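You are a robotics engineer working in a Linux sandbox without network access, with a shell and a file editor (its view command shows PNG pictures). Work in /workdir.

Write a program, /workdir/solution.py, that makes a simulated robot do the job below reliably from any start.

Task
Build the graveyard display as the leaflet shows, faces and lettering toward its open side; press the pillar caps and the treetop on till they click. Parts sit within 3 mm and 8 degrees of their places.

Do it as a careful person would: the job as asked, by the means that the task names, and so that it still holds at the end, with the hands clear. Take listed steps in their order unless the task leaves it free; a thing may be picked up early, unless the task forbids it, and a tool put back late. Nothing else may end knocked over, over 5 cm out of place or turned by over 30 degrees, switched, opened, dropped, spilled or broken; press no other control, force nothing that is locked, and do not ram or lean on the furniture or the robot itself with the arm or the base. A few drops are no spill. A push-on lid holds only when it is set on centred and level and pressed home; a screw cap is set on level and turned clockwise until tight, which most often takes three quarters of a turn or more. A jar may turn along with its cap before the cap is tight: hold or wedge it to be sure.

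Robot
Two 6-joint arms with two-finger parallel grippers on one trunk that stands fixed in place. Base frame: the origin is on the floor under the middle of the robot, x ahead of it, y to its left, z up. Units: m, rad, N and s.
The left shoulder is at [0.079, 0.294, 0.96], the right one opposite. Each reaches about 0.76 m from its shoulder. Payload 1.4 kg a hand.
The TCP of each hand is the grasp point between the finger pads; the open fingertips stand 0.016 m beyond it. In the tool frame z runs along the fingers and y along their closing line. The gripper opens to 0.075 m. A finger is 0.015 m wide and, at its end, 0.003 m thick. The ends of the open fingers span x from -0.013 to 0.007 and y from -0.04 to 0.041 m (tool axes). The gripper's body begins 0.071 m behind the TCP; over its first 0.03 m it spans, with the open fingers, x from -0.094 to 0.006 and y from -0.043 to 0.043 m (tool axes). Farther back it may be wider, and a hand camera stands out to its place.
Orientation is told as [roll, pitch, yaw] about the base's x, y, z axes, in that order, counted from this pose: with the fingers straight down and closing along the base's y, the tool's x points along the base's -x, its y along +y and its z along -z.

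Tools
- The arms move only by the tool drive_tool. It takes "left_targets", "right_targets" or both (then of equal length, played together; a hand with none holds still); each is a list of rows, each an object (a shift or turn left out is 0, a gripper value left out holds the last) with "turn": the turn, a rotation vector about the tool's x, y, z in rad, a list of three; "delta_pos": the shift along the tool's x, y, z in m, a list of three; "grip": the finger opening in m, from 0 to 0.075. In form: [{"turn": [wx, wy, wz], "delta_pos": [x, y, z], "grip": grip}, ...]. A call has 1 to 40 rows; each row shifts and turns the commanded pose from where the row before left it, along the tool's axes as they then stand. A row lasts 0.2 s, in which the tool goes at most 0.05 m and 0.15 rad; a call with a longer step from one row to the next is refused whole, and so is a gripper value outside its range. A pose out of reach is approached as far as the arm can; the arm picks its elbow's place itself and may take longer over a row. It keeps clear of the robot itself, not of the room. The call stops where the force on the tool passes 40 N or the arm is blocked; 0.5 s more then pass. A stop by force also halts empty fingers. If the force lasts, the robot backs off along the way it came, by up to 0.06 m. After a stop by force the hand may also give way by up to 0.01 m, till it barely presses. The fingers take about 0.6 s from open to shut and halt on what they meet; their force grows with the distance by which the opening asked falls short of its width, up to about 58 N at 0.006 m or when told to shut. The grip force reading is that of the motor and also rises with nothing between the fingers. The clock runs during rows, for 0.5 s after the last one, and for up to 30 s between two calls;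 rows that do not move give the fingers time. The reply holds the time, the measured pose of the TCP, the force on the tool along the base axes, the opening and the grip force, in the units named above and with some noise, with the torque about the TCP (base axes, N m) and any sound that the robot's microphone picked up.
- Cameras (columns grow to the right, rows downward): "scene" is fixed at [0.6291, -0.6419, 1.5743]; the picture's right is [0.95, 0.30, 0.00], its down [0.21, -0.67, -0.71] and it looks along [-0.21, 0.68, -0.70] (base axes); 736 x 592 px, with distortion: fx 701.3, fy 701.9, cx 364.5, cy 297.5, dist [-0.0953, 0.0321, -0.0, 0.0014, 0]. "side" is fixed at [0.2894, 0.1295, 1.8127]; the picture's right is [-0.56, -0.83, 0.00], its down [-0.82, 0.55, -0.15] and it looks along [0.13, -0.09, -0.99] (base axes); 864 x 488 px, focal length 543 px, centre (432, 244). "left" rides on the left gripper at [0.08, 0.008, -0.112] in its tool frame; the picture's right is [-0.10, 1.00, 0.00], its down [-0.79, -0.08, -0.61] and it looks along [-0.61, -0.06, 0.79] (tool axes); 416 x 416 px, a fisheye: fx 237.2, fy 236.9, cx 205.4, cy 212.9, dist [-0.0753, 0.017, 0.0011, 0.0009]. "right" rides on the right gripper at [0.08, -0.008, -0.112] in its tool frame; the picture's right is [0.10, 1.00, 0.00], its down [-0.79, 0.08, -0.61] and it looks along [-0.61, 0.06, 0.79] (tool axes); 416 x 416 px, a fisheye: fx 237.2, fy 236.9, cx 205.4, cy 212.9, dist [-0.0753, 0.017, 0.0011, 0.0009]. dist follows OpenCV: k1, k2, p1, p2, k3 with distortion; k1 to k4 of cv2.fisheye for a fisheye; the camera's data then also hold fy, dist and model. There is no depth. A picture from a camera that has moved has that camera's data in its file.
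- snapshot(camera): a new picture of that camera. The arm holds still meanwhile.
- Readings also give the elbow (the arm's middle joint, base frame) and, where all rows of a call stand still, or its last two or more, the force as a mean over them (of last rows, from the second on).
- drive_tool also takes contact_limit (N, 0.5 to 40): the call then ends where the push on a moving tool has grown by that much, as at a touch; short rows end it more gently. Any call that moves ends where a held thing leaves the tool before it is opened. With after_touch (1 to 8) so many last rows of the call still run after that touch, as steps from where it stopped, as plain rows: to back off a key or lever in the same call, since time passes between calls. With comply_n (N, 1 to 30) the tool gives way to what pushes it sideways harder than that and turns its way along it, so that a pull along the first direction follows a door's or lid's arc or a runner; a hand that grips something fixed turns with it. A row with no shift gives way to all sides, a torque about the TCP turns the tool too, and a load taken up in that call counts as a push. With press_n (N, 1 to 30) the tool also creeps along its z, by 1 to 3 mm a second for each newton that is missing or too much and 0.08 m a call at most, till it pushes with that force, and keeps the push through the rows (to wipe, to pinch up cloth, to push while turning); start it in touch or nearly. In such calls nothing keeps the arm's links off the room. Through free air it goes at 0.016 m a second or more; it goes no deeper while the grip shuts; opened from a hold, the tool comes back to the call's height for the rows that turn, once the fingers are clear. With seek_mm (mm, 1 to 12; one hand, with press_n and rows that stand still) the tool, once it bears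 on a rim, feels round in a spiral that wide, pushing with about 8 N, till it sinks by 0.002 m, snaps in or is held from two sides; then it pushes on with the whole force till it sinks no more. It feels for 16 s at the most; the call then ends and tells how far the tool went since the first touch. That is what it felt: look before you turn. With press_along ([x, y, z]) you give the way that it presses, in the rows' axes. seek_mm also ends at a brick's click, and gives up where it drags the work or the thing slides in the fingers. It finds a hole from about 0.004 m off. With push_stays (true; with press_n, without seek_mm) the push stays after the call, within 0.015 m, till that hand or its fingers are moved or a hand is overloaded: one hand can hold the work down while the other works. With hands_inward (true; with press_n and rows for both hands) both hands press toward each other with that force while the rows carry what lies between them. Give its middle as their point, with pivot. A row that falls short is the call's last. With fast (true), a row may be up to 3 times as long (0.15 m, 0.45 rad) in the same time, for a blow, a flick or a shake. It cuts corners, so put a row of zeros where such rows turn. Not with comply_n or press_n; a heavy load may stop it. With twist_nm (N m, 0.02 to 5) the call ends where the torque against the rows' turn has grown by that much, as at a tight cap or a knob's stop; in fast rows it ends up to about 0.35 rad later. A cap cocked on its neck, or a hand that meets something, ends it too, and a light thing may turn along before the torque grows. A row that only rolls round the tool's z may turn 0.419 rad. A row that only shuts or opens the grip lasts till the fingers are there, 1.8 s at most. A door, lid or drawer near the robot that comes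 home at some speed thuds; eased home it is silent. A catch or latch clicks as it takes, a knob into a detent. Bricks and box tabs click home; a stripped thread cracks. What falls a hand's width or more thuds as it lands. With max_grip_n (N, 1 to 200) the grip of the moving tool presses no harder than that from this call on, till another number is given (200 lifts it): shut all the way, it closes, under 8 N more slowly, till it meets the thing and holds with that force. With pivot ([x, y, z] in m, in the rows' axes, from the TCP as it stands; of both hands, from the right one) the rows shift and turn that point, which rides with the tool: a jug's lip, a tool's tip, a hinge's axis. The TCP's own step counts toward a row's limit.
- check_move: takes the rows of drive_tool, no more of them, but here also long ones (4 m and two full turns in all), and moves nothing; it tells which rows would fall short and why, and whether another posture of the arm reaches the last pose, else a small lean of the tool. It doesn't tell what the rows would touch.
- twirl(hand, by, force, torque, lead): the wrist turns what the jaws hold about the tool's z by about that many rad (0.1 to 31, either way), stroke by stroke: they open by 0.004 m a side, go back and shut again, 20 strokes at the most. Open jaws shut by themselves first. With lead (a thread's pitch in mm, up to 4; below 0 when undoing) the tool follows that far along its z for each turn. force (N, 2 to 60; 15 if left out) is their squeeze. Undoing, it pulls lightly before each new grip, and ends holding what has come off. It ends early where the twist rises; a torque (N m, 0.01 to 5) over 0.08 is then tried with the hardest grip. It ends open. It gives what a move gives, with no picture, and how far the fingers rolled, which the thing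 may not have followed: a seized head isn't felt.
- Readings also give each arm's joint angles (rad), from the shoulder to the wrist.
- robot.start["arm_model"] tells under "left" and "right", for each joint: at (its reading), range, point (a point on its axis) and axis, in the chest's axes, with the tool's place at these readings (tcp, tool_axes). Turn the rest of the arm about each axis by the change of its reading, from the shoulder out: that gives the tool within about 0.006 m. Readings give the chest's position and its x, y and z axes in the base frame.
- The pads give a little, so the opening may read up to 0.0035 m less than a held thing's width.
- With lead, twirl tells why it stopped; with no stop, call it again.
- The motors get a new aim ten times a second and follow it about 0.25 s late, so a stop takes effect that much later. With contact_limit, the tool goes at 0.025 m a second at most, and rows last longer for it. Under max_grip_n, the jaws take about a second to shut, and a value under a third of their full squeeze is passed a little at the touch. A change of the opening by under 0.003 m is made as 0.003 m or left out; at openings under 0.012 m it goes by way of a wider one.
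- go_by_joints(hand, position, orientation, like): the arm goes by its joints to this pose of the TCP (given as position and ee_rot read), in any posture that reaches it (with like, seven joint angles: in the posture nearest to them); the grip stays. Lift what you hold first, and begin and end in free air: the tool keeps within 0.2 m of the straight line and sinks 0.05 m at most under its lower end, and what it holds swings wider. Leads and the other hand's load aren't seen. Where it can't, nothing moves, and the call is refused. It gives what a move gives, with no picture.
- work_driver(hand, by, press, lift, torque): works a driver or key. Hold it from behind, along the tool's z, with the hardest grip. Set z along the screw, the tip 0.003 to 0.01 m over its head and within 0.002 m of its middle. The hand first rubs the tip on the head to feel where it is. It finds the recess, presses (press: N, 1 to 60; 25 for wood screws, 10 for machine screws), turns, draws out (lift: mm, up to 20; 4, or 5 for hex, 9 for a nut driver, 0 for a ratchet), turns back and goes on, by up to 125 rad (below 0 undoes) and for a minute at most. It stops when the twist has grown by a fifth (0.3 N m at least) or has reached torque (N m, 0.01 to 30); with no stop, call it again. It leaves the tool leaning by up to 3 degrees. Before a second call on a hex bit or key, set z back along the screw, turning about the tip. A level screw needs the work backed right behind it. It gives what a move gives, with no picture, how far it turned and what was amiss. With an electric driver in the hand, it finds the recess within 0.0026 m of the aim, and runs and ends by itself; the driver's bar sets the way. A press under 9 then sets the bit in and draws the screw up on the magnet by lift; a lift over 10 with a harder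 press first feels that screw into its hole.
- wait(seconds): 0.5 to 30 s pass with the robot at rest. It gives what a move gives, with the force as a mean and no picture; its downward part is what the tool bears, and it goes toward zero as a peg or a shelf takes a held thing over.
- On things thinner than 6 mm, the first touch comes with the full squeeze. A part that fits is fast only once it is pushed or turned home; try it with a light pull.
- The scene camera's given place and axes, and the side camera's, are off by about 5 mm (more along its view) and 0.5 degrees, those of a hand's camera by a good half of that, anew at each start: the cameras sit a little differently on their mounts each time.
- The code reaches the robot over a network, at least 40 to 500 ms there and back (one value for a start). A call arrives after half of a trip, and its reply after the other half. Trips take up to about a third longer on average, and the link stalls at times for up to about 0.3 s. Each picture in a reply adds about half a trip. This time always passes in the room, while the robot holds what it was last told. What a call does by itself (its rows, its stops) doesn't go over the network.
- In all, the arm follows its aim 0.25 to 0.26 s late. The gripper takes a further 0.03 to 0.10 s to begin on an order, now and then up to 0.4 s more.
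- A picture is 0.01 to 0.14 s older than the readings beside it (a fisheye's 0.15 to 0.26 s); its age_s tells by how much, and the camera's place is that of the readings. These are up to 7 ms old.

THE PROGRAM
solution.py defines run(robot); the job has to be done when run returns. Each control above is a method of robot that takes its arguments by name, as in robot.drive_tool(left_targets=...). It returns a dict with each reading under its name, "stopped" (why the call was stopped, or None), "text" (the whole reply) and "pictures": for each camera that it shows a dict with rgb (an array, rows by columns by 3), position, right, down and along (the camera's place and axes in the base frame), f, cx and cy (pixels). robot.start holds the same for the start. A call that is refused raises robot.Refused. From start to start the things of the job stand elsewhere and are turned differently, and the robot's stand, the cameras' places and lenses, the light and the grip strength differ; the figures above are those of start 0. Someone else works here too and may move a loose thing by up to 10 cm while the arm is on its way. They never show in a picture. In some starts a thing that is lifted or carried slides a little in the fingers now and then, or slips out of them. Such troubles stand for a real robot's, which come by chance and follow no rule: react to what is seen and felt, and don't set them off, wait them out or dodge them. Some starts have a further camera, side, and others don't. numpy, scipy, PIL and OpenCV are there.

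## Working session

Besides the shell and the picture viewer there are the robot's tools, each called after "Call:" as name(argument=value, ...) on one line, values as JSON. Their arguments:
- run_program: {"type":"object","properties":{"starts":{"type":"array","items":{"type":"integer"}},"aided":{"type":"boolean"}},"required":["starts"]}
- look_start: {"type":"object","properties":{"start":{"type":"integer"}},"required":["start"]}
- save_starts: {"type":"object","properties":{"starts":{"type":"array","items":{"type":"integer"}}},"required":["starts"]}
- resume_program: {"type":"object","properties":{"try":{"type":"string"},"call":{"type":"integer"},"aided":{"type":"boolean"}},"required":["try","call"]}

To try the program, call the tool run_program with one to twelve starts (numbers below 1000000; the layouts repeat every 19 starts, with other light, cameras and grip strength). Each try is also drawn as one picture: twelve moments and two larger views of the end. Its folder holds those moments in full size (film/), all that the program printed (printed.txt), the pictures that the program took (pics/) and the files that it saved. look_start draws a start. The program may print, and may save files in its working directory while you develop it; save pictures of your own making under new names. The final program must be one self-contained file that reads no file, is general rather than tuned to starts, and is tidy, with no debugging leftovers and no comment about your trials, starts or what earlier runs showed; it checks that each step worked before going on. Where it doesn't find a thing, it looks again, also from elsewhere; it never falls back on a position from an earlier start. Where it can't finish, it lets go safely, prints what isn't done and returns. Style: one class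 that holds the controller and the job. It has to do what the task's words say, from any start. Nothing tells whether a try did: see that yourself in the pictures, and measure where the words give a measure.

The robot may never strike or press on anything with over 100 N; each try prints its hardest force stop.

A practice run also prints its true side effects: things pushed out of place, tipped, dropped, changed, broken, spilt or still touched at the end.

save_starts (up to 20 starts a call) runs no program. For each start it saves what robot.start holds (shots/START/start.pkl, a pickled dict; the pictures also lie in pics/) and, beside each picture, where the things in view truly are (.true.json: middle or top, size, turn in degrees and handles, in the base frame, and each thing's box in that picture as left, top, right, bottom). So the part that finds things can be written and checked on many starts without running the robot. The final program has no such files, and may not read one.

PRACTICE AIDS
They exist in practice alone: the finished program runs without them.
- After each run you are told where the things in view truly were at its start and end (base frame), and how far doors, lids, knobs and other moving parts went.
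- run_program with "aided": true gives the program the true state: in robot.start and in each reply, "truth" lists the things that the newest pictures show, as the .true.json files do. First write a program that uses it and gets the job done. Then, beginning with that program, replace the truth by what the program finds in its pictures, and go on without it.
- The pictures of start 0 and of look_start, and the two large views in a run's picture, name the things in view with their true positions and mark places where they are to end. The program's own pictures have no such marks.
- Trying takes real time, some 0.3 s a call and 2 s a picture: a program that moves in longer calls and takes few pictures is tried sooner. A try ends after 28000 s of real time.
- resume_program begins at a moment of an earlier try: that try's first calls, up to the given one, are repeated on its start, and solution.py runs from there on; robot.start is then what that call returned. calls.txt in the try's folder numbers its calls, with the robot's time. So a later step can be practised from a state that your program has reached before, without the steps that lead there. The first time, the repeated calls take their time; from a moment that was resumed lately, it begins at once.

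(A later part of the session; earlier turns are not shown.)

```bash
cd /workdir; cat src/f_find.py
```

```text
    # ------------------------------------------------------------ finding things

    def survey(self):
        """Find the bench and everything on it, and learn the arms' flaws on the way."""
        for arm in self.arms:
            self.park(arm)
        views, need = [], None
        for arm in self.arms:
            views.append(self.overview(arm))
            self.find_leaflet(views)
            cells = self.ground(0.02)
            need = np.ones(len(cells))[:, None] * np.ones(len(SIDES)) if need is None else need
            views += islice(self.views_of(cells, need, [arm]), 7)
            self.find_leaflet(views)
            self.park(arm)
        self.discover(views)
        self.surveyed = True

    def overview(self, arm):
        """A view from high up in which the plinth and the bench are recognised."""
        for number, (bearing, tilt) in enumerate(((-40, 25), (-25, 35), (-55, 25), (-35, 10))):
            place = arm_root(arm.side)[:3, 3] + rot_z(arm.side * bearing * DEG) @ (0.32, 0, 0.02)
            self.travel(arm, pose(place, hand_turn(arm.side * (bearing + 15) * DEG, tilt * DEG)), WIDE, 3)
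            view = self.snapshot(arm)
            if number == 0:
                self.study_hand(view)
            if self.watch_plinth(view) and (not self.rack.lost or self.find_bench(view)):
                return self.observe(view, False)
        raise RuntimeError("the plinth and the bench are not in sight")

    def watch_plinth(self, view):
        """Track the plinth in a view, or look for it anew. Tells whether the view shows it."""
        if not self.plinth.lost:
            expect(view, self.scene(view, self.parts + [self.plinth]))
            if self.in_sight(view, self.plinth) < 1500:
                return False
            self.loosen(self.plinth, (0.1, 0.1, 0, 0, 0, 0.05))
            if self.track(view, self.plinth, (5, 5, 0, 0, 0, 3)):
                return True
        dots, self.plinth.lost = self.plinth.kind.dots, True
        expect(view, self.scene(view, self.parts))
        grid = np.array([pose((x, y, TABLE)) for x in np.arange(0.24, 0.84, 0.03) for y in np.arange(-0.45, 0.5, 0.03)])
        starts = best_of([view], dots, grid, 1) @ FACE_SPINS[:18:6]
        place = best_of([view], dots, climb([view], dots, starts, sliding(25, 15), self.chance, 30), 1)
        place = best_of([view], dots, climb([view], dots, place @ FACE_SPINS[::18], tumbling(4, 2), self.chance, 40), 1)[0]
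        gain, covered, _ = support([view], dots, place[None])[:, 0]
        if gain < 0.35 * covered or covered < 2500:
            return False
        self.reset(self.plinth, None, pose((*place[:2, 3], TABLE), rot_z(yaw_of(place))), (25, 25, 0, 0, 0, 4))
        self.plinth.lost = not self.track(view, self.plinth, (5, 5, 0, 0, 0, 3))
        return not self.plinth.lost

    def find_bench(self, view):
        """Find the table with its rack and stand, on which the plinth lies."""
        expect(view, self.scene(view))
        view.explained[:] = 0.5
        middle = self.where(self.plinth)[:3, 3]
        grid = np.array([pose(middle, rot_z(yaw * DEG)) @ pose((-x, -y, 0)) for yaw in range(-170, 0, 10)
                         for x in np.arange(0, 0.45, 0.03) for y in np.arange(-0.16, 0.06, 0.03)])
        places = climb([view], LANDMARKS, best_of([view], LANDMARKS, grid, 6), sliding(15, 4), self.chance, 24)
        place = best_of([view], LANDMARKS, places, 1)
        gain, covered, _ = support([view], LANDMARKS, place)[:, 0]
        self.note("bench", place[0, :3, 3] * 1e3, yaw_of(place[0]) / DEG, gain, covered)
        if gain < 0.1 * covered:
            return False
        self.reset(self.rack, None, place[0], (5, 5, 0, 0, 0, 1.5))
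        self.reset(self.stand, None, place[0] @ STAND_ON_BENCH, (6, 6, 0, 0, 0, 2))
        return True

    def find_leaflet(self, views):
        self.recall(views, [self.leaflet])
        starts = self.where(self.rack) @ np.array([pose((x, 0.095, 0)) for x in (0.14, 0.22)])
        places = climb(views, LEAFLET_FOOT, starts, sliding(20, 2), self.chance, 20, 10)
        self.reset(self.leaflet, None, best_of(views, LEAFLET_FOOT, places, 1)[0], (3, 3, 0, 0, 0, 1))

    def recall(self, views, without=()):
        """Bring earlier views up to date with what is known now."""
        for view in views:
            view.pose = self.where(self.rack) @ view.from_rack
            expect(view, self.scene(view, without))

    def observe(self, view, with_plinth=True):
        """Learn from a view what it tells of the known things."""
        if with_plinth:
            self.watch_plinth(view)
        for holder in (self.rack, self.stand):
            self.adopt([view], self.seat_guesses([slot for slot in SLOTS if getattr(self, slot.base) is holder]))
            expect(view, self.scene(view, self.parts + [holder]))
            if self.in_sight(view, holder) > 1000:
                self.track(view, holder, (0, 0, 0, 0, 0, 0))
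        self.notice_gaps(view)
        view.from_rack = self.relate(self.rack, view.arm.camera)[0]
        return view

    def ground(self, spacing):
        """A grid of points just above the table, the plinth, the rack and the stand."""
        grid = np.stack(np.meshgrid(np.arange(-0.122, 0.56, spacing), np.arange(-0.245, 0.245, spacing), [0], indexing="ij"), -1)
        points = apply(self.where(self.rack), grid.reshape(-1, 3))
        for holder in (self.plinth, self.rack, self.stand):
            body, local = holder.shape.solids[0].corners, apply(inverse(self.where(holder)), points)
            points[np.all(np.abs(local[:, :2]) < body.max(0)[:2], 1) & (not holder.lost), 2] = TABLE + body[:, 2].max()
        return points + Z * GROUND_RISE

    def views_of(self, points, need, arms, near=0.22):
        """Yield views, each from where a camera sees most of the points from the sides that are still needed."""
        while True:
            options = [self.vantage(arm, points, need, near) for arm in arms]
            best = max(options, key=lambda option: option.worth * (1 if option.arm.parked else 1.3))
            if best.worth <= 0:
                return
            arm = best.arm
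            need *= (1 - 0.85 * best.sights) * (1 - 0.4 * best.sights.max(1, keepdims=True))
            self.park(self.other(arm))
            self.travel(arm, best.tool, None if arm.held else WIDE, 3)
            yield self.observe(self.snapshot(arm))

    def vantage(self, arm, points, need, near):
        """The best of many random poses for an arm's camera."""
        count, chance = 1500, self.chance
        aims = points[chance.choice(len(points), count, p=need.sum(1) / need.sum())]
        bearings = np.arctan2(*(aims - arm.root.place[:3, 3]).T[1::-1]) + chance.normal(0, 0.9, count)
        angles = np.c_[bearings, -chance.uniform(-0.3, 0.9, count), chance.normal(0, 0.25, count)]
        tools = np.tile(np.eye(4), (count, 1, 1))
        tools[:, :3, :3] = Rotation.from_euler("ZYX", angles).as_matrix() @ DOWNWARD
        rays = np.c_[chance.uniform(-0.5, 0.5, count), chance.uniform(-0.6, -0.1, count), np.ones(count)]
        rays *= (near * chance.uniform(0.7, 1.4, count) / np.linalg.norm(rays, axis=1))[:, None]
        tools[:, :3, 3] = aims - np.einsum("nij,nj->ni", tools[:, :3, :3], apply(arm.camera.place, rays))
        postures, strain = self.strain(arm, tools)
        lowest = TABLE + (0.095 if any(thing.lost for thing in self.things) else 0.04) + 0.05 * bool(arm.held)
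        kept = np.flatnonzero((strain < 1.2) & (tools[:, 2, 3] > lowest))[:150]
        if len(kept):
            kept = kept[self.room_for(arm, postures[kept], WIDE, self.obstacles([arm.held]), False, horizon=0.03) > 0.022]
        if not len(kept):
            return Record(arm=arm, worth=0)
        blank, heights = self.blank_view(arm, np.eye(4), WIDE), self.heights([arm.held])
        blank.nearness = np.where(blank.usable, draw(arm.lens, [blank.hand], (0, 0, arm.lens.width, arm.lens.height), False)[0][0], 1e3).ravel()
        best = Record(arm=arm, worth=0)
        for tool in tools[kept]:
            camera = tool @ arm.camera.place
            _, distances, clear = glimpse(blank, apply(inverse(camera), points).T)
            ways = (camera[:3, 3] - points) / distances[:, None]
            marks = points[:, None] + ways[:, None] * np.minimum(SIGHT_STEPS, distances[:, None])[..., None]
            clear &= np.all(heights[height_cells(marks)] < marks[..., 2], 1)
            sights = np.maximum(ways @ SIDES.T, 0) ** 3 * (clear * np.minimum(near / distances, 1) ** 2)[:, None]
            if np.sum(sights * need) > best.worth:
                best = Record(arm=arm, worth=np.sum(sights * need), tool=tool, sights=sights)
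        return best

    def heights(self, without):
        """A map of how high the known things stand."""
        heights = np.zeros((HEIGHT_CELLS, HEIGHT_CELLS))
        for thing in self.things:
            if not thing.lost and thing not in without:
                points = apply(self.where(thing), thing.kind.points)
                np.maximum.at(heights, height_cells(points), points[:, 2])
        return heights

    def odd_sites(self, views):
        """Points of the ground at which all views show something that is not known."""
        points, totals = self.ground(0.003), 0
        for view in views:
            pixels, distances, clear = glimpse(view, apply(inverse(view.pose), points).T)
            weights = clear / np.maximum(distances, 0.2) ** 3
            totals = totals + np.array([weights * (1 - view.explained[pixels]), weights])
        odd = (totals[0] > 0.8 * (totals[1] + 3)).reshape(len(np.arange(-0.122, 0.56, 0.003)), -1)
        odd = blurred(odd.astype(np.float32), 2.0)
        return thinned(points[((odd == maximum_filter(odd, 5)) & (odd > 0.45)).ravel()], 0.008) - Z * GROUND_RISE

    def missing(self, kind):
        return [thing for thing in self.parts if thing.kind is kind and thing.lost]

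    def seat_guesses(self, seats):
        """Guesses that lost parts stand in those of the seats that are free."""
        guesses = []
        for seat in seats:
            base, kind = getattr(self, seat.base), seat.kind
            if self.missing(kind) and not base.lost and not self.occupant(seat) and all(name in self.seated for name in seat.on):
                spins = FACE_SPINS[::3] if kind.name in ("doll", "treetop") else FACE_SPINS[:1]
                guesses += [Record(kind=kind, place=self.seat_pose(seat) @ spin, weight=1.15, base=base,
                                   spreads=(0.4, 0.4, 1, 1.5, 1.5, 8 if len(spins) > 1 else 1)) for spin in spins]
        return guesses

    def occupant(self, seat):
        """The part that stands in or just over a seat, if any."""
        middle = apply(self.where(getattr(self, seat.base)), seat.place[:3, 3])
        for thing in self.parts:
            place = self.where(thing)
            if (thing.kind is seat.kind and not thing.lost and thing.parent not in self.arms
                    and norm((place[:3, 3] - middle) * [1, 1, 0.4]) < 0.008 and lean_of(place) < 30 * DEG):
                return thing
        return None

    def site_guesses(self, views, kind, sites, any_way):
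        """Guesses that a part of this kind rests at one of the sites, or lies there in any way at all."""
        guesses, wanted = [], 4 + 3 * len(self.missing(kind))
        for up in kind.rests + [None] * any_way:
            upright = up is kind.rests[0]
            if up is None:
                turns = Rotation.random(150, random_state=self.chance).as_matrix()
            else:
                turns = [rot_z(yaw * DEG) @ turn(least_turn(up, Z)) for yaw in np.arange(0, 360 / (kind.turns if upright else 1), 22.5)]
            places = np.array([pose(site) for site in sites])[:, None] @ np.array([resting(kind.shape, r, 0, 0, 0) for r in turns])
            gains, covered, _ = support(views, kind.dots, places.reshape(-1, 4, 4)).reshape(3, len(sites), -1)
            scores = np.maximum(gains, 0) ** 2 / (covered + 1)
            chosen = [k for k in np.argsort(-scores.max(1))[:wanted] if scores[k].max() > 0]
            if chosen:
                size = max(4, 0.2 * kind.shape.radius / MM)
                starts = places[chosen, scores[chosen].argmax(1)]
                ends = (climb(views, kind.dots, starts, tumbling(size, 14), self.chance, 40, 14) if up is None
                        else climb(views, kind.dots, starts, sliding(size, 12), self.chance))
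                spreads = (3, 3, 3, 10, 10, 10) if up is None else (2, 2, 0.1, 0.1, 0.1, 6) if upright else (2, 2, 1, 6, 6, 6)
                guesses += [Record(kind=kind, place=place, weight=0.7 if up is None else 1 if upright else 0.9, base=None,
                                   spreads=spreads) for place in ends]
        return guesses

    def discover(self, views, any_way=False):
        """Give the lost parts the poses that account best for what the known scene leaves unexplained."""
        self.recall(views)
        self.adopt(views, self.seat_guesses(SLOTS))
        sites, guesses = self.odd_sites(views), self.seat_guesses(SEATS)
        for kind in KINDS.values():
            if self.missing(kind) and len(sites):
                guesses += self.site_guesses(views, kind, sites, any_way)
        self.adopt(views, guesses)

    def adopt(self, views, guesses):
        """Accept the guesses that hold up, the best first."""
        accepted = 0
        for guess in guesses:
            guess.rated, guess.score = -1, np.inf
        while guesses:
            guess = guesses.pop(int(np.argmax([guess.score for guess in guesses])))
            kind, middle = guess.kind, apply(guess.place, guess.kind.shape.middle)
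            if not self.missing(kind) or sum(other is kind and norm(middle - point) < 0.008 for other, point in self.mirages) > 1:
                continue
            if guess.rated < accepted:
                tables = [support([view], kind.dots, JITTERS @ guess.place) for view in views]
                guess.totals = sum(table[:, table[0].argmax()] for table in tables)
                guess.rated, guess.score = accepted, guess.weight * guess.totals[0]
                gain, covered, alike = guess.totals
                needed = max(120, 0.2 * covered) if guess.base in (None, self.plinth) else 150 - min(covered, 130)
                guesses += [guess] * bool(gain > needed and alike > 0.45 * covered)
                continue
            if guess.base is None:
                guess.place = best_turned(views, kind, guess.place, self.chance)
            thing = min(self.missing(kind), key=lambda thing: norm(self.where(thing)[:3, 3] - middle))
            self.reset(thing, guess.base, inverse(self.where(guess.base)) @ guess.place, guess.spreads)
            thing.faced = not kind.face
            self.note("found", thing, guess.totals)
            accepted += 1
            for view in views:
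                expect(view, [Record(shape=kind.shape, place=inverse(view.pose) @ guess.place)], False)
                self.read_face(view, thing)

    def search(self, thing):
        """Look for a lost thing: first near where it was, then all over the bench."""
        thing.searches += 1
        cells = self.ground(0.02)
        distances = np.linalg.norm(cells[:, :2] - self.where(thing)[:2, 3], axis=1)
        need = np.exp(-0.5 * (distances / (0.06 * thing.searches ** 1.5)) ** 2)[:, None] * np.ones(len(SIDES)) + 1e-4
        views = []
        for view in islice(self.views_of(cells, need, self.arms), 1 + 2 * thing.searches):
            views.append(view)
            if not thing.lost:
                break
        if not self.plinth.lost:
            self.discover(views, thing.searches > 1)

    def read_face(self, view, thing):
        """Gather what a view tells of where a thing's face is."""
        if not thing.faced:
            thing.signs += face_evidence(view, thing.kind, self.where(thing) @ FACE_SPINS)

    def inspect(self, thing):
        """Look at a thing from several sides, turning its model's face to where it most likely is, until that is plain."""
        middle = apply(self.where(thing), thing.shape.middle)
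        options = np.arange(0, len(FACE_SPINS), 1 if thing.kind.name == "ghost" else len(FACE_SPINS) // 2)
        for view in islice(self.views_of((middle + Z * 0.02)[None], np.ones((1, len(SIDES))), self.arms, 0.17), 4):
            self.find_again(view, thing, (6, 6, 0.3, 0.5, 0.5, 10))
            expect(view, self.scene(view))
            self.read_face(view, thing)
            best = options[blurred(np.tile(thing.signs, 3)[None], 1.0)[0, len(FACE_SPINS) + options].argmax()]
            thing.place, thing.signs = thing.place @ FACE_SPINS[best], np.roll(thing.signs, -best)
            rivals = thing.signs[options[np.abs(wrap(options, len(FACE_SPINS))) > 9]]
            self.note("signs", thing.kind.name, best * 5, thing.signs[0], rivals.max())
            if thing.signs[0] > rivals.max() + 0.35 and (len(options) == 2 or thing.signs[0] > 0.3):
                self.loosen(thing, (0.3, 0.3, 0, 0, 0, 6))
                thing.faced = self.track(view, thing, (2, 2, 0.3, 0.5, 0.5, 10))
                self.note("faced", thing.kind.name, yaw_of(self.where(thing)) / DEG)
                return

    def find_again(self, view, thing, slack):
        """Track a thing that the view must show."""
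        if thing.lost or not self.track(view, thing, slack):
            self.mirages.append((thing.kind, apply(self.where(thing), thing.shape.middle)))
            self.lose(thing)
            raise RuntimeError(f"the {thing.kind.name} is not where it was")
```

```bash
cd /workdir; cat src/c_vision.py src/c_vision2.py
```

```text
# ---------------------------------------------------------------- cameras

SUBPIXELS = np.array([[0.125, -0.375], [0.375, 0.125], [-0.125, 0.375], [-0.375, -0.125]])
LUMA = np.array([0.299, 0.587, 0.114], np.float32)
HUE_BLUR = 1.15
STRESS_HUE = (2.2 * np.eye(3) - 1.2 * LUMA).astype(np.float32)


def project(lens, x, y, z):
    """Columns and rows of points given in the frame of a fisheye camera."""
    k = lens.dist
    radius = np.sqrt(x * x + y * y) + 1e-12
    angle = np.minimum(np.arctan2(radius, z), 1.7)
    a2 = angle * angle
    scale = angle * (1 + a2 * (k[0] + a2 * (k[1] + a2 * (k[2] + a2 * k[3])))) / radius
    return lens.fx * x * scale + lens.cx, lens.fy * y * scale + lens.cy


def to_pixels(lens, points):
    return np.stack(project(lens, *np.moveaxis(points, -1, 0)), -1)


def to_rays(lens, pixels):
    """Unit rays, in the camera's frame, through pixels."""
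    x, y = (pixels[..., 0] - lens.cx) / lens.fx, (pixels[..., 1] - lens.cy) / lens.fy
    k = lens.dist
    radius = np.hypot(x, y) + 1e-12
    angle = radius
    for _ in range(8):
        a2 = angle * angle
        angle = radius / (1 + a2 * (k[0] + a2 * (k[1] + a2 * (k[2] + a2 * k[3]))))
    return np.stack([np.sin(angle) * x / radius, np.sin(angle) * y / radius, np.cos(angle)], -1)


def make_lens(picture):
    height, width = picture["rgb"].shape[:2]
    lens = Record(fx=float(picture["f"]), fy=float(picture["fy"]), cx=float(picture["cx"]) - 0.5,
                  cy=float(picture["cy"]) - 0.5, dist=[float(k) for k in picture["dist"]], width=width, height=height,
                  blur=0.6)
    grid = np.stack(np.meshgrid(np.arange(width), np.arange(height)), -1)
    lens.centre_rays = to_rays(lens, grid).astype(np.float32)
    lens.rays = np.empty((3, 4, height, width), np.float32)
    for i, offset in enumerate(SUBPIXELS):
        lens.rays[:, i] = np.moveaxis(to_rays(lens, grid + offset), -1, 0)
    along_u, along_v = np.gradient(lens.centre_rays, axis=1), np.gradient(lens.centre_rays, axis=0)
    area = np.sum(np.cross(along_u, along_v) * lens.centre_rays, -1, keepdims=True)
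    lens.du = np.cross(along_v, lens.centre_rays) / area
    lens.dv = np.cross(lens.centre_rays, along_u) / area
    lens.usable = np.hypot(grid[..., 0] - lens.cx, grid[..., 1] - lens.cy) < 0.555 * width
    return lens


def given_pose(picture):
    u, _, vt = np.linalg.svd(np.array([picture["right"], picture["down"], picture["along"]], float).T)
    return pose(picture["position"], u @ vt)


def pixel_box(lens, points, margin, within=None):
    """Left, top, right and bottom of the pixels that points in the camera's frame cover, or None."""
    pixels = to_pixels(lens, points)
    within = within or (0, 0, lens.width, lens.height)
    low, high = pixels.min(0) - margin, pixels.max(0) + margin + 1
    box = (max(int(low[0]), within[0]), max(int(low[1]), within[1]),
           min(int(high[0]), within[2]), min(int(high[1]), within[3]))
    return box if box[2] > box[0] and box[3] > box[1] and points[:, 2].max() > 0.01 else None


# ---------------------------------------------------------------- drawing models

def pierce(part, place, rays):
    """Nearness (1 / distance) at which rays enter and leave a convex solid; low bits hold the face."""
    if rays[0].size * len(part.normals) > 2e6:
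        halves = [pierce(part, place, half) for half in np.array_split(rays, 2, axis=2)]
        return [np.concatenate(layers, 1) for layers in zip(*halves)]
    normals = part.normals @ place[:3, :3].T
    gaps = part.offsets + normals @ place[:3, 3]
    gaps[np.abs(gaps) < 1e-7] = 1e-7
    order = np.argsort(gaps > 0, kind="stable").astype(np.int32)
    facing = int(np.sum(gaps < 0))
    nearness = (normals / gaps[:, None])[order].astype(np.float32) @ rays.reshape(3, -1)
    bits = nearness.view(np.int32)
    bits &= ~255
    bits |= order[:, None]
    shape = rays.shape[1:]
    enter = bits[:facing].min(0) if facing else np.zeros(bits.shape[1], np.int32)
    return enter.reshape(shape), np.maximum(bits[facing:].max(0), 0).reshape(shape)


def draw(lens, bodies, box, fine=True):
    """Nearness and face number (0 for none) that each subpixel in the box sees of the bodies."""
    samples = slice(0, 4 if fine else 1)
    size = (samples.stop, box[3] - box[1], box[2] - box[0])
    nearest, faces = np.zeros(size, np.int32), np.zeros(size, np.int32)
    first = 1
    for body in bodies:
        shape, place = body.shape, body.place
        if pixel_box(lens, apply(place, shape.frame), 3, box):
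            for part in shape.solids:
                own = pixel_box(lens, apply(place, part.outline), 1.5, box)
                if not own:
                    continue
                enter, leave = pierce(part, place, lens.rays[:, samples, own[1]:own[3], own[0]:own[2]])
                face = (enter & 255) + (first + part.first)
                for hole in part.holes:
                    cut = pixel_box(lens, apply(place, hole.outline), 1.5, own)
                    if cut:
                        start, end = pierce(hole, place, lens.rays[:, samples, cut[1]:cut[3], cut[0]:cut[2]])
                        area = np.s_[:, cut[1] - own[1]:cut[3] - own[1], cut[0] - own[0]:cut[2] - own[0]]
                        through = (start >= enter[area]) & (end < enter[area])
                        np.copyto(enter[area], end, where=through)
                        np.copyto(face[area], (end & 255) + (first + hole.first), where=through)
                area = np.s_[:, own[1] - box[1]:own[3] - box[1], own[0] - box[0]:own[2] - box[0]]
                seen = (enter > leave) & (enter > nearest[area])
                np.copyto(nearest[area], enter, where=seen)
                np.copyto(faces[area], face, where=seen)
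        first += len(shape.normals)
    return nearest.view(np.float32), faces


def blurred(image, sigma):
    return cv2.GaussianBlur(image, (0, 0), sigma, borderType=cv2.BORDER_REPLICATE)


def as_filmed(image, sigma):
    """The image as a camera with this blur gives it; cameras blur hue more than brightness."""
    hue = blurred(image, np.hypot(sigma, HUE_BLUR))
    return hue + (blurred(image @ LUMA, sigma) - hue @ LUMA)[..., None]


def smoothed(image, sigma):
    size = 2 * int(1.2 * sigma) + 1
    for _ in range(2):
        image = cv2.blur(image, (size, size), borderType=cv2.BORDER_REPLICATE)
    return image


def make_palette(bodies, view):
    """Starting colours of all faces: paint, lit from above, in the camera's cast."""
    up = view.pose[2, :3]
    owner = np.concatenate([[0]] + [np.full(len(b.shape.normals), i + 1) for i, b in enumerate(bodies)])
    paint = np.concatenate([[0]] + [b.shape.paints for b in bodies])
    rise = np.concatenate([[1.0]] + [b.shape.normals @ (b.place[:3, :3].T @ up) for b in bodies])
    return Record(owner=owner, group=owner * len(PAINTS) + paint, count=len(bodies) + 1,
                  base=(paint_colours(view.table)[paint] * (0.76 + 0.24 * rise[:, None])).astype(np.float32),
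                  shade=np.zeros(len(owner)), tint=np.zeros(((len(bodies) + 1) * len(PAINTS), 3)), light=None)


def imitate(image, usable, faces, palette, sigma, reach, rounds, freedom=1.0):
    """Paint the drawn faces so that they look like the image. Returns the painting and pixel weights.

    Faces get their own brightness, paints their own tint, every body a smooth field of light, and
    the background a smooth field of colour."""
    count, (height, width) = palette.count, faces.shape[1:]
    owners = palette.owner[faces]
    present = np.flatnonzero(np.bincount(owners.ravel(), minlength=count))
    cover = {k: (owners == k).mean(0, dtype=np.float32) for k in present}
    spread = {k: blurred(cover[k], sigma) for k in present}
    lookup = owners * (height * width) + np.arange(height * width).reshape(height, width)
    scale = 3.0 + 0.05 * blurred(image, 2.0).sum(-1) / 3
    fresh = palette.light is None
    if fresh:
        palette.light = np.ones((count, height, width), np.float32)
        pure = (spread[0] ** 6 if 0 in spread else 0) * usable + np.float32(1e-6)
        wide = smoothed(image * pure[..., None], 3 * reach) / smoothed(pure, 3 * reach)[..., None]
        palette.ground = ((smoothed(image * pure[..., None], reach) + 0.02 * wide)
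                          / (smoothed(pure, reach) + 0.02)[..., None])
    for step in range(rounds + 1):
        colours = palette.base * np.exp(palette.shade[:, None] + palette.tint[palette.group]).astype(np.float32)
        colours[0] = 0
        light = palette.light.ravel()[lookup]
        painting = (colours.take(faces, 0) * light[..., None]).mean(0)
        if 0 in cover:
            painting += cover[0][..., None] * palette.ground
        painting = as_filmed(painting, sigma)
        error = image - painting
        stressed = cv2.transform(error, STRESS_HUE)
        misfit = np.einsum("ijk,ijk->ij", stressed, stressed) / (3 * scale * scale)
        weight = usable / (1 + misfit / (40.0 if fresh and step < 2 else 6.0))
        if step == rounds:
            return Record(painting=painting, error=stressed, weight=weight / (scale * scale), misfit=misfit,
                          spread=spread)
        bright = painting.sum(-1) + 12
        ratio = np.clip(error.sum(-1) / bright, -0.7, 1.0)
        if 0 in cover:
            share = weight * spread[0] ** 2
            palette.ground += (smoothed(error * share[..., None], reach)
                               / (smoothed(share, reach) + 0.02)[..., None])
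        for k in present[present > 0]:
            share = weight * spread[k] ** 2
            if fresh and step == 0:
                change = np.sum(share * ratio * bright) / (np.sum(share * bright) + 1)
            else:
                change = 0.6 * smoothed(share * ratio, reach) / (smoothed(share, reach) + 0.05)
            palette.light[k] *= 1 + change
        if fresh and step == 0:
            continue
        seen, group = faces[0].ravel(), palette.group[faces[0]].ravel()
        share = (weight * bright / bright.mean()).ravel()
        stiff = 3.0 / freedom
        palette.shade += 0.6 * ((np.bincount(seen, share * ratio.ravel(), len(colours)) - stiff * palette.shade)
                                / (np.bincount(seen, share, len(colours)) + stiff))
        hue = ((error - ratio[..., None] * painting) * (3 / bright[..., None])).reshape(-1, 3)
        total = np.bincount(group, share, len(palette.tint))
        stiff = (5.0 + 0.15 * total) / freedom
        for c in range(3):
            palette.tint[:, c] += ((np.bincount(group, share * hue[:, c], len(total)) - stiff * palette.tint[:, c])
                                   / (total + stiff))


def pose_equations(lens, box, nearness, faces, palette, copy, index, origin):
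    """Normal equations for the nudge of one body that makes the painting more like the image."""
    kernel = np.ones((5, 5), np.uint8)
    own = palette.owner[faces] == index + 1
    mine = cv2.dilate(np.where(own, nearness, 0).max(0), kernel)
    others = cv2.dilate(np.where(own, 0, nearness).max(0), kernel)
    painting = cv2.transform(copy.painting, STRESS_HUE)
    slope_u = cv2.Sobel(painting, cv2.CV_32F, 1, 0, ksize=1, scale=0.5, borderType=cv2.BORDER_REPLICATE)
    slope_v = cv2.Sobel(painting, cv2.CV_32F, 0, 1, ksize=1, scale=0.5, borderType=cv2.BORDER_REPLICATE)
    sharp = np.einsum("ijk,ijk->ij", slope_u, slope_u) + np.einsum("ijk,ijk->ij", slope_v, slope_v)
    rows, columns = np.nonzero((mine > 0) & (mine >= others) & (sharp * copy.weight > 0.05))
    at = (rows + box[1], columns + box[0])
    near = mine[rows, columns, None]
    arm = lens.centre_rays[at] / near - origin
    pull = -(slope_u[rows, columns, :, None] * lens.du[at][:, None]
             + slope_v[rows, columns, :, None] * lens.dv[at][:, None]) * near[..., None]
    jacobian = np.concatenate([pull, np.cross(arm[:, None], pull)], -1).reshape(-1, 6)
    weighted = jacobian * np.repeat(copy.weight[rows, columns], 3)[:, None]
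    return weighted.T @ jacobian, weighted.T @ copy.error[rows, columns].ravel()


def match(view, bodies, box, levels):
    """Nudge the bodies that have a prior (mean pose and information) until their drawing fits the view.

    levels lists the extra blur of each round, in pixels. Each such body gets its evidence."""
    lens = view.lens
    area = np.s_[box[1]:box[3], box[0]:box[2]]
    sharp = view.image[area]
    usable = view.usable[area].astype(np.float32)
    palette = make_palette(bodies, view)
    for extra in levels:
        image = blurred(sharp, extra) if extra else sharp
        nearness, faces = draw(lens, bodies, box, fine=extra < 1.2)
        copy = imitate(image, usable, faces, palette, np.hypot(lens.blur, extra), 3.0 + 3 * extra,
                       3 if palette.light is None else 1, freedom=1 / (1 + extra * extra))
        for index, body in enumerate(bodies):
            if body.prior is None:
                continue
            normal, pull = pose_equations(lens, box, nearness, faces, palette, copy, index, body.place[:3, 3])
            trust = 0.05 / (1 + extra)
            keep = np.linalg.inv(np.eye(6) + 0.7 * trust * normal @ body.roughness(body.place))
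            information = 0.35 * trust * (keep @ normal + normal @ keep.T)
            body.evidence = Record(place=body.place, information=information, pull=trust * keep @ pull)
            mean, firmness = body.prior
            step = np.linalg.solve(information + firmness, body.evidence.pull + firmness @ difference(mean, body.place))
            limit = (1.5 + 1.5 * extra) * norm(body.place[:3, 3]) / lens.fx
            moved = norm(np.cross(step[:3], body.place[:3, 3])) / norm(body.place[:3, 3])
            body.place = nudged(body.place, step * min(1.0, limit / (moved + 0.5 * body.shape.radius * norm(step[3:]) + 1e-9)))
    copy.faces, copy.palette, copy.box = faces, palette, box
    return copy


def model_spread(thing, place):
    """Covariance of the error that a thing's imperfect model leaves in its fitted pose."""
    middle = apply(place, thing.shape.middle)
    rough, radius = thing.kind.rough, thing.shape.radius
    spread = np.diag([(0.8 * rough) ** 2] * 3 + [(2 * rough / radius) ** 2] * 3)
    spread[:3, :3] += np.outer(middle, middle) * (3 * rough / radius) ** 2
    if thing.kind.turns == ROUND:
        spread[3:, 3:] += np.outer(place[:3, 2], place[:3, 2]) * 100
    if thing.kind.name == "fence":
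        near_post = min(apply(place, [(-0.06, 0, 0.022), (0.06, 0, 0.022)]), key=norm)
        edge_on = np.exp(-(place[:3, 1] @ middle / norm(middle) / 0.3) ** 2)
        swing = lever(middle - near_post)[:, 3:] @ place[:3, 1] * 0.3 * edge_on
        spread += np.outer(swing, swing)
    back = lever(place[:3, 3] - middle)
    return back @ spread @ back.T


def sighting(origin, frame, place, information, pull=np.zeros(6)):
    """Evidence on a frame's pose as seen from origin, taken at a pose near the true one."""
    return Record(origin=origin, frame=frame, place=place, information=information, pull=pull)


# ---------------------------------------------------------------- telling things by their paint and outline

HUE_SPREADS = (np.hypot(0.018, 0.23 * np.linalg.norm(PAINT_TONES[:, 1:], axis=1))
               + 0.09 * np.maximum(-PAINT_TONES[:, 0] - 0.7, 0))
MARKS = np.array([paint in ("text", "groove", "ink", "writing", "iron", "bark") for paint in PAINTS], np.float32)
PLAIN = np.array([paint in ("table", "wood", "label") for paint in PAINTS], np.float32)


def tones_of(image):
    logs = np.log(blurred(image, 0.9) + 4)
    return np.stack([np.log(blurred(image @ LUMA, 0.6) + 4), logs[..., 0] - logs[..., 1], logs[..., 2] - logs[..., 1]], -1)


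def table_tone(image, usable):
    """The tone of the table's top: the bluest of the large bright patches in a view of it."""
    tones = tones_of(image)[usable]
    tones = tones[tones[:, 0] > np.percentile(tones[:, 0], 35)]
    tone = tones[np.argsort(tones[:, 2] - tones[:, 1])[int(0.93 * len(tones))]]
    for _ in range(5):
        tone = np.median(tones[np.linalg.norm(tones[:, 1:] - tone[1:], axis=1) < 0.04], 0)
    return tone


def paint_colours(table):
    """The colours of all paints in a camera that gives the table this tone."""
    tones = PAINT_TONES + table
    colours = np.exp(np.c_[tones[:, 1], np.zeros(len(tones)), tones[:, 2]])
    return colours * (np.exp(tones[:, 0]) / (colours @ LUMA))[:, None] - 4


def traits_of(image, table):
    """For each pixel: its tone less that of the table nearby, how much it looks like part of a thin dark mark,
    and how far an edge may have smeared its hue."""
    tones = tones_of(image) - table
    light = np.ascontiguousarray(tones[..., 0])
    dip = np.clip((cv2.morphologyEx(light, cv2.MORPH_BLACKHAT, np.ones((9, 9))) - 0.1) / 0.25, 0, 1)
    edge = blurred(cv2.morphologyEx(light, cv2.MORPH_GRADIENT, np.ones((3, 3))), 1.0)
    bare = ((np.hypot(tones[..., 1], tones[..., 2]) < 0.03) & (edge < 0.15) & (light > -1)).astype(np.float32)
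    tones[..., 0] -= smoothed(light * bare, 14) / (smoothed(bare, 14) + 0.02)
    return np.dstack([tones, dip, 0.2 * np.maximum(edge - 0.08, 0)]).reshape(-1, 5).astype(np.float16)


def likeness(traits, paints, rise=1.0):
    """How well pixels agree with paints on faces that look upward by rise: from 0 to 1."""
    traits = traits.astype(np.float32)
    off = traits[..., :3] - PAINT_TONES[paints]
    light = off[..., 0] - 0.27 * (rise - 1)
    distance = ((light * np.where(light > 0, 4.5, 2.4 + 4 * PLAIN[paints])) ** 2
                + (off[..., 1] ** 2 + off[..., 2] ** 2) / (HUE_SPREADS[paints] ** 2 + traits[..., 4] ** 2))
    alike = 1 / (1 + (distance / 6) ** 2)
    return alike + traits[..., 3] * (MARKS[paints] * (1 - alike) - PLAIN[paints] * alike)


def expect(view, bodies, afresh=True):
    """Note in a view how near the bodies are at each pixel, and how well they or the table account for it."""
    if afresh:
        view.explained = np.maximum(view.bare, np.float32(0.75))
        view.nearness = np.where(view.usable, np.float32(0), np.float32(1e3)).ravel()
    nearness, faces = (layer.ravel() for layer in draw(view.lens, bodies, (0, 0, view.lens.width, view.lens.height), False))
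    pixels = np.flatnonzero(nearness > view.nearness)
    paints = np.concatenate([body.shape.paints for body in bodies])[faces[pixels] - 1]
    rises = np.concatenate([body.shape.normals @ (view.pose @ body.place)[2, :3] for body in bodies])[faces[pixels] - 1]
    known = np.flatnonzero((paints > 0) & (paints < CLUTTER))
    fitting = np.where(paints >= CLUTTER, np.float32(0.75), np.float32(0))
    fitting[known] = likeness(view.traits[pixels[known]], paints[known], rises[known])
    view.explained[pixels] = np.maximum(fitting, view.bare[pixels])
    view.nearness[pixels] = nearness[pixels]


def glimpse(view, points):
    """The pixel numbers of points (x, y and z tables in the camera's frame), their distances, and which are in sight."""
    columns, rows = project(view.lens, *points)
    distances = np.sqrt(points[0] ** 2 + points[1] ** 2 + points[2] ** 2)
    inside = (columns > 0) & (columns < view.lens.width - 1) & (rows > 0) & (rows < view.lens.height - 1)
    pixels = np.where(inside, (rows + 0.5).astype(np.int32) * view.lens.width + (columns + 0.5).astype(np.int32), 0)
    return pixels, distances, inside & ((distances - 5 * MM) * view.nearness[pixels] < 1)


def support(views, dots, places):
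    """For each pose of a shape: how many pixels it accounts for better than the known scene does, less those
    that it accounts for worse; how many it covers; and how many of these have its paint."""
    if len(places) * len(dots.paints) > 2e5:
        return np.hstack([support(views, dots, half) for half in np.array_split(places, 2)])
    totals = np.zeros((3, len(places)))
    rises = places[:, 2, :3].astype(np.float32) @ (dots.normals / np.linalg.norm(dots.normals, axis=0))
    for view in views:
        seen = np.moveaxis((inverse(view.pose) @ places)[:, :3], 1, 0).astype(np.float32)
        points = seen[..., :3] @ dots.points + seen[..., 3:]
        facing = -np.sum(points * (seen[..., :3] @ dots.normals), 0)
        owners, numbers = np.nonzero(facing > 0)
        pixels, distances, clear = glimpse(view, points[:, owners, numbers])
        owners, numbers, pixels = owners[clear], numbers[clear], pixels[clear]
        areas = facing[owners, numbers] * view.lens.fx ** 2 / distances[clear] ** 3
        alike = likeness(view.traits[pixels], dots.paints[numbers], rises[owners, numbers])
        alike = np.where(dots.paints[numbers] >= CLUTTER, 0.75 * (1 - view.bare[pixels]), alike)
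        explained = view.explained[pixels]
        for total, share in zip(totals, (alike - explained - 0.3 * (1 - alike) * (1 - explained), 1, alike)):
            total += np.bincount(owners, areas * share, len(places))
    return totals


def climb(views, dots, places, spread, chance, tries=14, rounds=8):
    """Move each pose to where the views support it best, by shrinking random steps about the shape's middle.

    The first steps are random mixtures of the rows of spread."""
    for scale in np.geomspace(1, 0.15, rounds):
        steps = scale * chance.normal(size=(len(places), tries, len(spread))) @ spread
        steps[:, 0] = 0
        turns = Rotation.from_rotvec(steps[..., 3:].reshape(-1, 3)).as_matrix().reshape(len(places), tries, 3, 3)
        trials = np.repeat(places[:, None], tries, 1)
        trials[..., :3, :3] = turns @ trials[..., :3, :3]
        trials[..., :3, 3] += steps[..., :3] + (places[:, None, :3, :3] - trials[..., :3, :3]) @ dots.middle
        gains = support(views, dots, trials.reshape(-1, 4, 4))[0].reshape(len(places), tries)
        places = trials[np.arange(len(places)), gains.argmax(1)]
    return places


def sliding(shift, spin):
    """Steps on a level floor, of so many mm and degrees."""
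    return tumbling(shift, spin)[[0, 1, 5]]


def tumbling(shift, spin):
    """Steps in all directions, of so many mm and degrees."""
    return np.diag(np.repeat([shift, spin], 3) * UNITS)


def best_of(views, dots, places, count):
    """The poses that the views support best."""
    return places[np.argsort(-support(views, dots, places)[0])[:count]]


def best_turned(views, kind, place, chance):
    """The best supported of the poses that a part can take on the same spot by turning on its floor."""
    views = sorted(views, key=lambda view: -support([view], kind.dots, place[None])[1, 0])[:7]
    spins = np.arange(0, 360 / (kind.turns if lean_of(place) < 10 * DEG else 1), 30) * DEG
    places = np.array([turned_about(place, apply(place, kind.shape.middle), Z * spin) for spin in spins])
    places = best_of(views, kind.dots, climb(views, kind.dots, places, sliding(3, 10), chance, 12, 5), 3)
    return best_of(views, kind.dots, climb(views, kind.dots, places, sliding(1.5, 7), chance, 20), 1)[0]


GROUND_RISE = 5 * MM
HEIGHT_CELLS = 200
SIGHT_STEPS = np.array([20, 30, 42, 56, 75, 100, 130, 170, 220]) * MM
SIDES = np.array([rot_z(yaw * DEG) @ rot_y(-40 * DEG) @ X for yaw in range(0, 360, 45)])
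JITTERS = np.array([pose((x, y, 0)) for x, y in product((-1.8 * MM, 0, 1.8 * MM), repeat=2)])


def height_cells(points):
    cells = np.clip(((points[..., :2] + (0, 0.7)) / 0.007).astype(int), 0, HEIGHT_CELLS - 1)
    return cells[..., 0], cells[..., 1]


FACE_SPINS = np.array([pose(rotation=rot_z(spin)) for spin in np.arange(0, 360, 5) * DEG])


def face_evidence(view, kind, places):
    """For each pose of a thing: how much the view speaks for the marks of its face being where that pose has them."""
    evidence = np.zeros(len(places))
    seen = np.moveaxis((inverse(view.pose) @ places)[:, :3], 1, 0)
    for marks, plain, normal, contrast in kind.face:
        points = seen[..., :3] @ (np.r_[marks, plain].T * MM) + seen[..., 3:]
        pixels, distances, clear = glimpse(view, points)
        light = view.traits[pixels, 0].astype(float)
        darker = np.median(light[:, len(marks):], 1) - light[:, :len(marks)].mean(1)
        facing = -np.sum(points[..., 0] * (seen[..., :3] @ normal), 0) / distances[:, 0]
        weight = clear.all(1) * np.clip(2 * facing - 0.4, 0, 1) * np.minimum(0.22 / distances[:, 0], 1) ** 2
        evidence += weight * np.clip(darker / contrast - 0.5, -0.5, 1) / len(kind.face)
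    return evidence
```

```bash
cd /workdir; cp -r src tmp/src_0340; cat tools/dev.py tools/mk.sh tmp/main.py; cat tools/off.py | head -60
```

```text
# ======================= dev harness
import pickle, os, time, resource
np.set_printoptions(precision=2, suppress=True, linewidth=200)
D6 = np.array([1e3] * 3 + [1 / DEG] * 3)
def extra(r): return [l for l in r['text'].split('\n') if not (l.startswith(('left_', 'right_', 'chest', 't:', 'drive_tool t', 'wait t', 'go_by_joints t', 'stops so far')) or 'joints allow' in l)]
def show(im, s=4, g=0.7):
    im = (255 * (np.clip(im, 0, 255) / 255.) ** g).astype(np.uint8)[::-1, ::-1, ::-1]
    return cv2.resize(im, None, fx=s, fy=s, interpolation=cv2.INTER_CUBIC if s >= 1 else cv2.INTER_AREA)
def trio(v, c, s=3):
    b = c.box; return np.hstack([show(v.image[b[1]:b[3], b[0]:b[2]], s), show(c.painting, s), show(128 + 3 * c.error * v.usable[b[1]:b[3], b[0]:b[2], None], s, 1)])
class Tap:
    def __init__(s, robot): s.r = robot; s.start = robot.start; s.Refused = robot.Refused; s.n = 0; s.truth = robot.start.get('truth'); s.t = 0; s.pic = None
    def __getattr__(s, name):
        f = getattr(s.r, name)
        def g(**k):
            r = f(**k); s.n += 1; s.t = r.get('t', s.t)
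            if r.get('truth'): s.truth = r['truth']
            if name == 'snapshot': s.pic = r['pictures'][k['camera']]
            return r
        return g
NAMES = {'plinth': 'plinth', 'yellow': 'yellow pumpkin', 'orange': 'orange pumpkin', 'mound': 'mound', 'cross': 'cross', 'headstone': 'headstone', 'doll': 'doll', 'ghost': 'ghost', 'trunk': 'trunk', 'pillar': 'pillar', 'fence': 'fence'}
def truths(T):
    T = T['things'] if isinstance(T, dict) else T
    return [([v for k, v in NAMES.items() if k in t['name']][0], pose([*t['centre'][:2], t['centre'][2] - t['size'][2] / 2], rot_z(t['yaw'] * DEG))) for t in T]
MIDS = {'yellow pumpkin': (0, 0, .012), 'orange pumpkin': (0, 0, .0145), 'doll': (0, -.0025, .0225), 'ghost': (0, 0, .0195)}
def f1(a): return '[' + ' '.join('%.1f' % x for x in np.ravel(a)) + ']'
class Dev(Builder):
    pics = True
    def __init__(s, robot): Builder.__init__(s, Tap(robot))
    def follow(s, arm, path, rest=0, free=True, **o):
        a0, c0 = arm.angles.copy(), arm.command.copy(); s.sent = []
        r = Builder.follow(s, arm, path, rest, free, **o)
        with open('moves.pkl', 'ab') as f: pickle.dump(dict(n=s.robot.n, side=arm.side, a0=a0, c0=c0, path=np.array(path), sent=np.array(s.sent), a1=arm.angles.copy(), c1=arm.command.copy(), rest=rest, free=free, stopped=r['stopped'], force=arm.force, held=bool(arm.held)), f)
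        s.sent = []
        return r
    def send(s, arm, commands, grip=None, **o): s.sent = getattr(s, 'sent', []) + list(commands); return Builder.send(s, arm, commands, grip, **o)
    def put(s, k, T, sp): t = [t for t in s.all(k) if t.lost][0]; s.reset(t, None, T, sp); t.faced = True; return t
    def from_truth(s):
        for k, T in truths(s.robot.truth):
            T[2, 3] = TABLE + (.004 if k in ('fence', 'cross', 'trunk') else 0)
            if k == 'doll': T = T @ pose((0, .0025, 0))
            s.put(k, T, [2, 2, .1, .06, .06, 1] if k != 'plinth' else [1, 1, .01, .01, .01, .6])
        f = s.all('fence'); P = np.mean([t.place for t in f], 0); P = pose([*P[:2, 3], TABLE], f[0].place[:3, :3] @ rot_z(np.pi * (f[0].place[1, 0] > 0))); s.put('rack', P, [2, 2, .1, .06, .06, 1])
        s.put('stand', P @ pose((.3885, .003, 0)), [2, 2, .1, .06, .06, 1]); s.put('leaflet', P @ pose((.19, .105, 0)), [1] * 6)
    def all(s, k): return [t for t in s.things if t.kind.name == k]
    def say(s, *a): print(s.robot.n, *a)
    def bearing(s, arm, p): d = np.asarray(p)[:2] - arm_root(arm.side)[:2, 3]; return np.arctan2(d[1], d[0])

    def note(s, what, *a):
        if what == 'track':
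            v, t, f = a
            s.say(' ', t.kind.name, f'q{f.misfit:.2f} s{f.surprise:.1f} b{f.backing:.2f}' if f else 'none', s.err(t), *(['held', f1(t.place[:3, 3] * 1e3)] if t is v.arm.held else []))
            if f and s.pics: b = f.copy.box; cv2.imwrite(f'{s.robot.n:03d}_{t.kind.name.split()[0]}.png', trio(v, f.copy, min(3, 300 / max(b[2] - b[0], b[3] - b[1]))))
        elif what == 'reply':
            e = extra(a[0])
            if e or a[0]['stopped']: s.say('  !', a[0]['stopped'], e)
        elif what == 'gap': s.say('GAP', a[0].kind.name, f1(s.where(a[0])[:3, 3] * 1e3), f'{a[1]:.0f}/{a[2]:.0f}')
        elif what == 'landed': s.say('  landed', f1(a[0] * D6), f1(a[1].force))
        elif what == 'grip': s.say(f'  grip {a[0].gap*1e3:.1f} of {a[1].width*1e3:.1f}, {a[0].squeeze} N')
        elif what in ('try', 'down', 'hover'): s.say(' ', what, f1(a[0] * 1e3 - [0, 0, a[2].depth * 1e3 * (what != 'down')]), 'aside', f1(a[1][:2] * 1e3), 'F', a[3].force[2])
        elif what == 'placed':
            d = difference(s.relate(s.plinth, a[0])[0], a[1].place) * D6; d[5] = wrap(d[5], 360 / a[0].kind.turns); s.say('PLACED', a[1].name, f1(d), *a[2:])
        elif what == 'found': s.say('FOUND', a[0].kind.name, f1(s.where(a[0])[:3, 3] * 1e3), 'up', f1(s.where(a[0])[2, :3]), 'yaw %.0f' % (yaw_of(s.where(a[0])) / DEG), f1(a[1]), s.err(a[0]))
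        elif what == 'plan':
            t, name, m = a
            s.say(f'PLAN t{s.robot.t:.0f} cpu{time.process_time():.0f}', name + ('' if t.kind.name in name else ':' + t.kind.name), f1(s.where(t)[:2, 3] * 1e3), *([m.arm.name, f'cost {m.cost:.1f} to {m.seat.name if m.seat else f1(m.goal[:2,3]*1e3)} tilts {180-lean_of(s.where(t) @ m.grasp)/DEG:.0f} {180-lean_of(m.tool)/DEG:.0f} w{m.width*1e3:.0f} z{apply(m.held,m.spot)[2]*1e3:.0f} lean {m.leaning}'] if m else ['NONE']))
        elif what == 'keep': s.keep(a[0])
        else: s.say(what.upper() if what in ('trouble', 'drag', 'faced', 'audit') else '  ' + what, *[f1(x) if isinstance(x, np.ndarray) else '%.2f' % x if isinstance(x, float) else x for x in a])
    def err(s, t):
        T = s.robot.truth; T = T['things'] if isinstance(T, dict) else T or []
        C = [np.array(x['centre']) for x in T if t.kind.name.split()[0] in x['name']]; P = [np.array(x['centre']) for x in T if 'plinth' in x['name']]
        if P: s.true_plinth = P[0]
        if not C or not hasattr(s, 'true_plinth') or t is s.plinth: return ''
        c = apply(s.where(t), MIDS.get(t.kind.name, t.shape.middle)) - apply(s.where(s.plinth), [0, 0, .0135]) + s.true_plinth + [0, 0, .0005]
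        return 'err' + f1((c - min(C, key=lambda x: norm(x - c))) * 1e3)
    def keep(s, tag):
        shared = {id(s.robot): ('robot', 0), **{id(k): ('kind', n) for n, k in KINDS.items()}, **{id(k.shape): ('shape', n) for n, k in KINDS.items()}, **{id(a.lens): ('lens', a.name) for a in s.arms}}
        with open(f'state_{s.robot.n:04d}.pkl', 'wb') as f:
            P = pickle.Pickler(f); P.persistent_id = lambda o: shared.get(id(o)); P.dump((s.robot.n, s.__dict__))
def restored(cls, robot, path):
    s = cls.__new__(cls); U = pickle.Unpickler(open(path, 'rb')); run = os.path.dirname(path); tap = Tap(robot); L = {}
    def load(k):
        if k[0] == 'lens':
            if k[1] not in L: L[k[1]] = make_lens(pickle.load(open(run + '/lenses.pkl', 'rb'))[k[1]])
            return L[k[1]]
        return tap if k[0] == 'robot' else KINDS[k[1]] if k[0] == 'kind' else KINDS[k[1]].shape
    U.persistent_load = load; tap.n, d = U.load(); s.__dict__.update(d)
    if robot.start.get('t'): __import__('shutil').copy(run + '/lenses.pkl', 'lenses.pkl')
    return s
def begin(robot):
    pickle.dump({c: robot.start['pictures'][c] for c in ('left', 'right')}, open('lenses.pkl', 'wb')); return Dev(robot)
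#!/bin/bash
cd /workdir; (echo "import os; os.environ['OPENBLAS_NUM_THREADS']='1'"; cat src/[a-y]_*.py tools/dev.py $1) > /workdir/solution.py; python -m pyflakes solution.py 2>/dev/null | grep -i undefined; python -c "import ast;ast.parse(open('/workdir/solution.py').read())"
def run(robot):
    import traceback
    s=begin(robot); s.pics=False
    try: s.build()
    except Exception: print(traceback.format_exc(-3))
    s.say('END t',s.robot.t,'cpu %.0f'%time.process_time(),'mem',resource.getrusage(0).ru_maxrss//1000)
    print('\n'*3000)
# offline: exec(open('tools/off.py').read()); s=load('034_start1')
import os,glob,sys
os.environ['OPENBLAS_NUM_THREADS']='1'
exec(compile(''.join(open(f).read() for f in sorted(glob.glob('/workdir/src/[a-y]_*.py'))+['/workdir/tools/dev.py']),'/workdir/tmp/all.py','exec'))
open('/workdir/tmp/all.py','w').write(''.join(open(f).read() for f in sorted(glob.glob('/workdir/src/[a-y]_*.py'))+['/workdir/tools/dev.py']))
class NoRobot:
    start={}
    class Refused(Exception): pass
def load(run,n=None):
    fs=sorted(glob.glob(f'/workdir/runs/{run}/state_*.pkl')); f=fs[-1] if n is None else [x for x in fs if int(x[-8:-4])<=n][-1]
    print(f); return restored(Dev,NoRobot(),f)
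import json
class Replay:
    """Gives the recorded pictures of a run by call number."""
    start={}
    class Refused(Exception): pass
    def __init__(s,run):
        d='/workdir/runs/'+run; snaps=[int(l.split()[0]) for l in open(d+'/calls.txt') if 'snapshot' in l]
        fs=[f for f in sorted(glob.glob(d+'/pics/*.png')) if '/000_' not in f and '_end' not in f]
        s.files=dict(zip(snaps[-len(fs):],fs)); s.at=0
    def snapshot(s,camera):
        f=s.files[s.at]; p=json.load(open(f[:-4]+'.json')); p['rgb']=cv2.imread(f)[...,::-1]; s.last=p
        if 'centre' in p: p['cx'],p['cy']=p['centre']
        return {'pictures':{camera:p}}
def shot(s,R,arm,n):
    s.robot.r=R; R.at=n; s.robot.n=n-1; return s.snapshot(arm)
def shot2(s,R,n):
    R.at=n; name='left' if 'left' in R.files[n] else 'right'; arm=s.arms[name=='right']; p=R.snapshot(name)['pictures'][name]
    arm.position=(inverse(arm_root(arm.side)) @ given_pose(p) @ inverse(CAMERA_MOUNTS[arm.side]))[:3,3]; arm.gap=.075; arm.way=np.zeros(6); s.wander(arm,.3); return shot(s,R,arm,n)
def true_of(st,word):
    T=json.load(open(glob.glob(f'/workdir/shots/{st}/pics/*scene.true.json')[0])); T=T['things'] if isinstance(T,dict) else T
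    return [t for t in T if word in t['name']]
```

```bash
cd /workdir; grep -n "cross" runs/037_start2/printed.txt | cut -c1-220 | head -30
```

```text
7:4 FOUND cross [497.4 -81.2 744.0] up [0.0 0.0 1.0] yaw -89 [110.6 233.9 169.8] err[3.3 2.3 -0.3]
135:118 PLAN t277 cpu32 cross [502.2 -82.4] left cost 1.4 to cross tilts 40 40 w28 z42 lean False
136:120   cross q0.11 s3.0 b0.59 err[3.1 -1.3 -0.3]
147:134   cross q0.18 s3.1 b0.17 err[3.6 -0.4 -0.8] held [23.5 0.0 41.8]
148:136   cross q0.19 s1.6 b0.03 err[0.6 0.1 0.2] held [22.5 -1.2 41.4]
151:139   cross q0.14 s1.4 b-0.07 err[0.5 -0.9 -0.1] held [22.4 -1.6 41.8]
163:160   cross q0.13 s0.7 b-0.12 err[1.0 -1.5 -0.1] held [22.6 -1.7 41.9]
164:160   cross q0.13 s4.1 b-0.00 err[1.0 -1.5 -0.1] held [22.6 -1.7 41.9]
170:168   cross q0.57 s7.2 b-0.26 err[-44.7 9.4 11.8]
171:168 TROUBLE the cross is not where it was
180:174 FOUND cross [569.1 41.5 744.0] up [0.0 1.0 0.0] yaw 140 [1097.7 2174.3 1658.2] err[8.6 -8.4 -17.0]
181:174 TROUBLE no way to move the cross
182:175 TROUBLE no way to move the cross
183:175 TROUBLE no way to move the cross
184:175 TROUBLE no way to move the cross
185:175 TROUBLE no way to move the cross
186:175 TROUBLE no way to move the cross
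187:175 TROUBLE no way to move the cross
188:175 TROUBLE no way to move the cross
189:175 TROUBLE no way to move the cross
190:175 TROUBLE no way to move the cross
191:175 TROUBLE no way to move the cross
192:175 TROUBLE no way to move the cross
193:175 TROUBLE no way to move the cross
194:175 TROUBLE no way to move the cross
195:175 TROUBLE no way to move the cross
196:175 TROUBLE no way to move the cross
197:175 TROUBLE no way to move the cross
198:175 TROUBLE no way to move the cross
199:175 TROUBLE no way to move the cross
```

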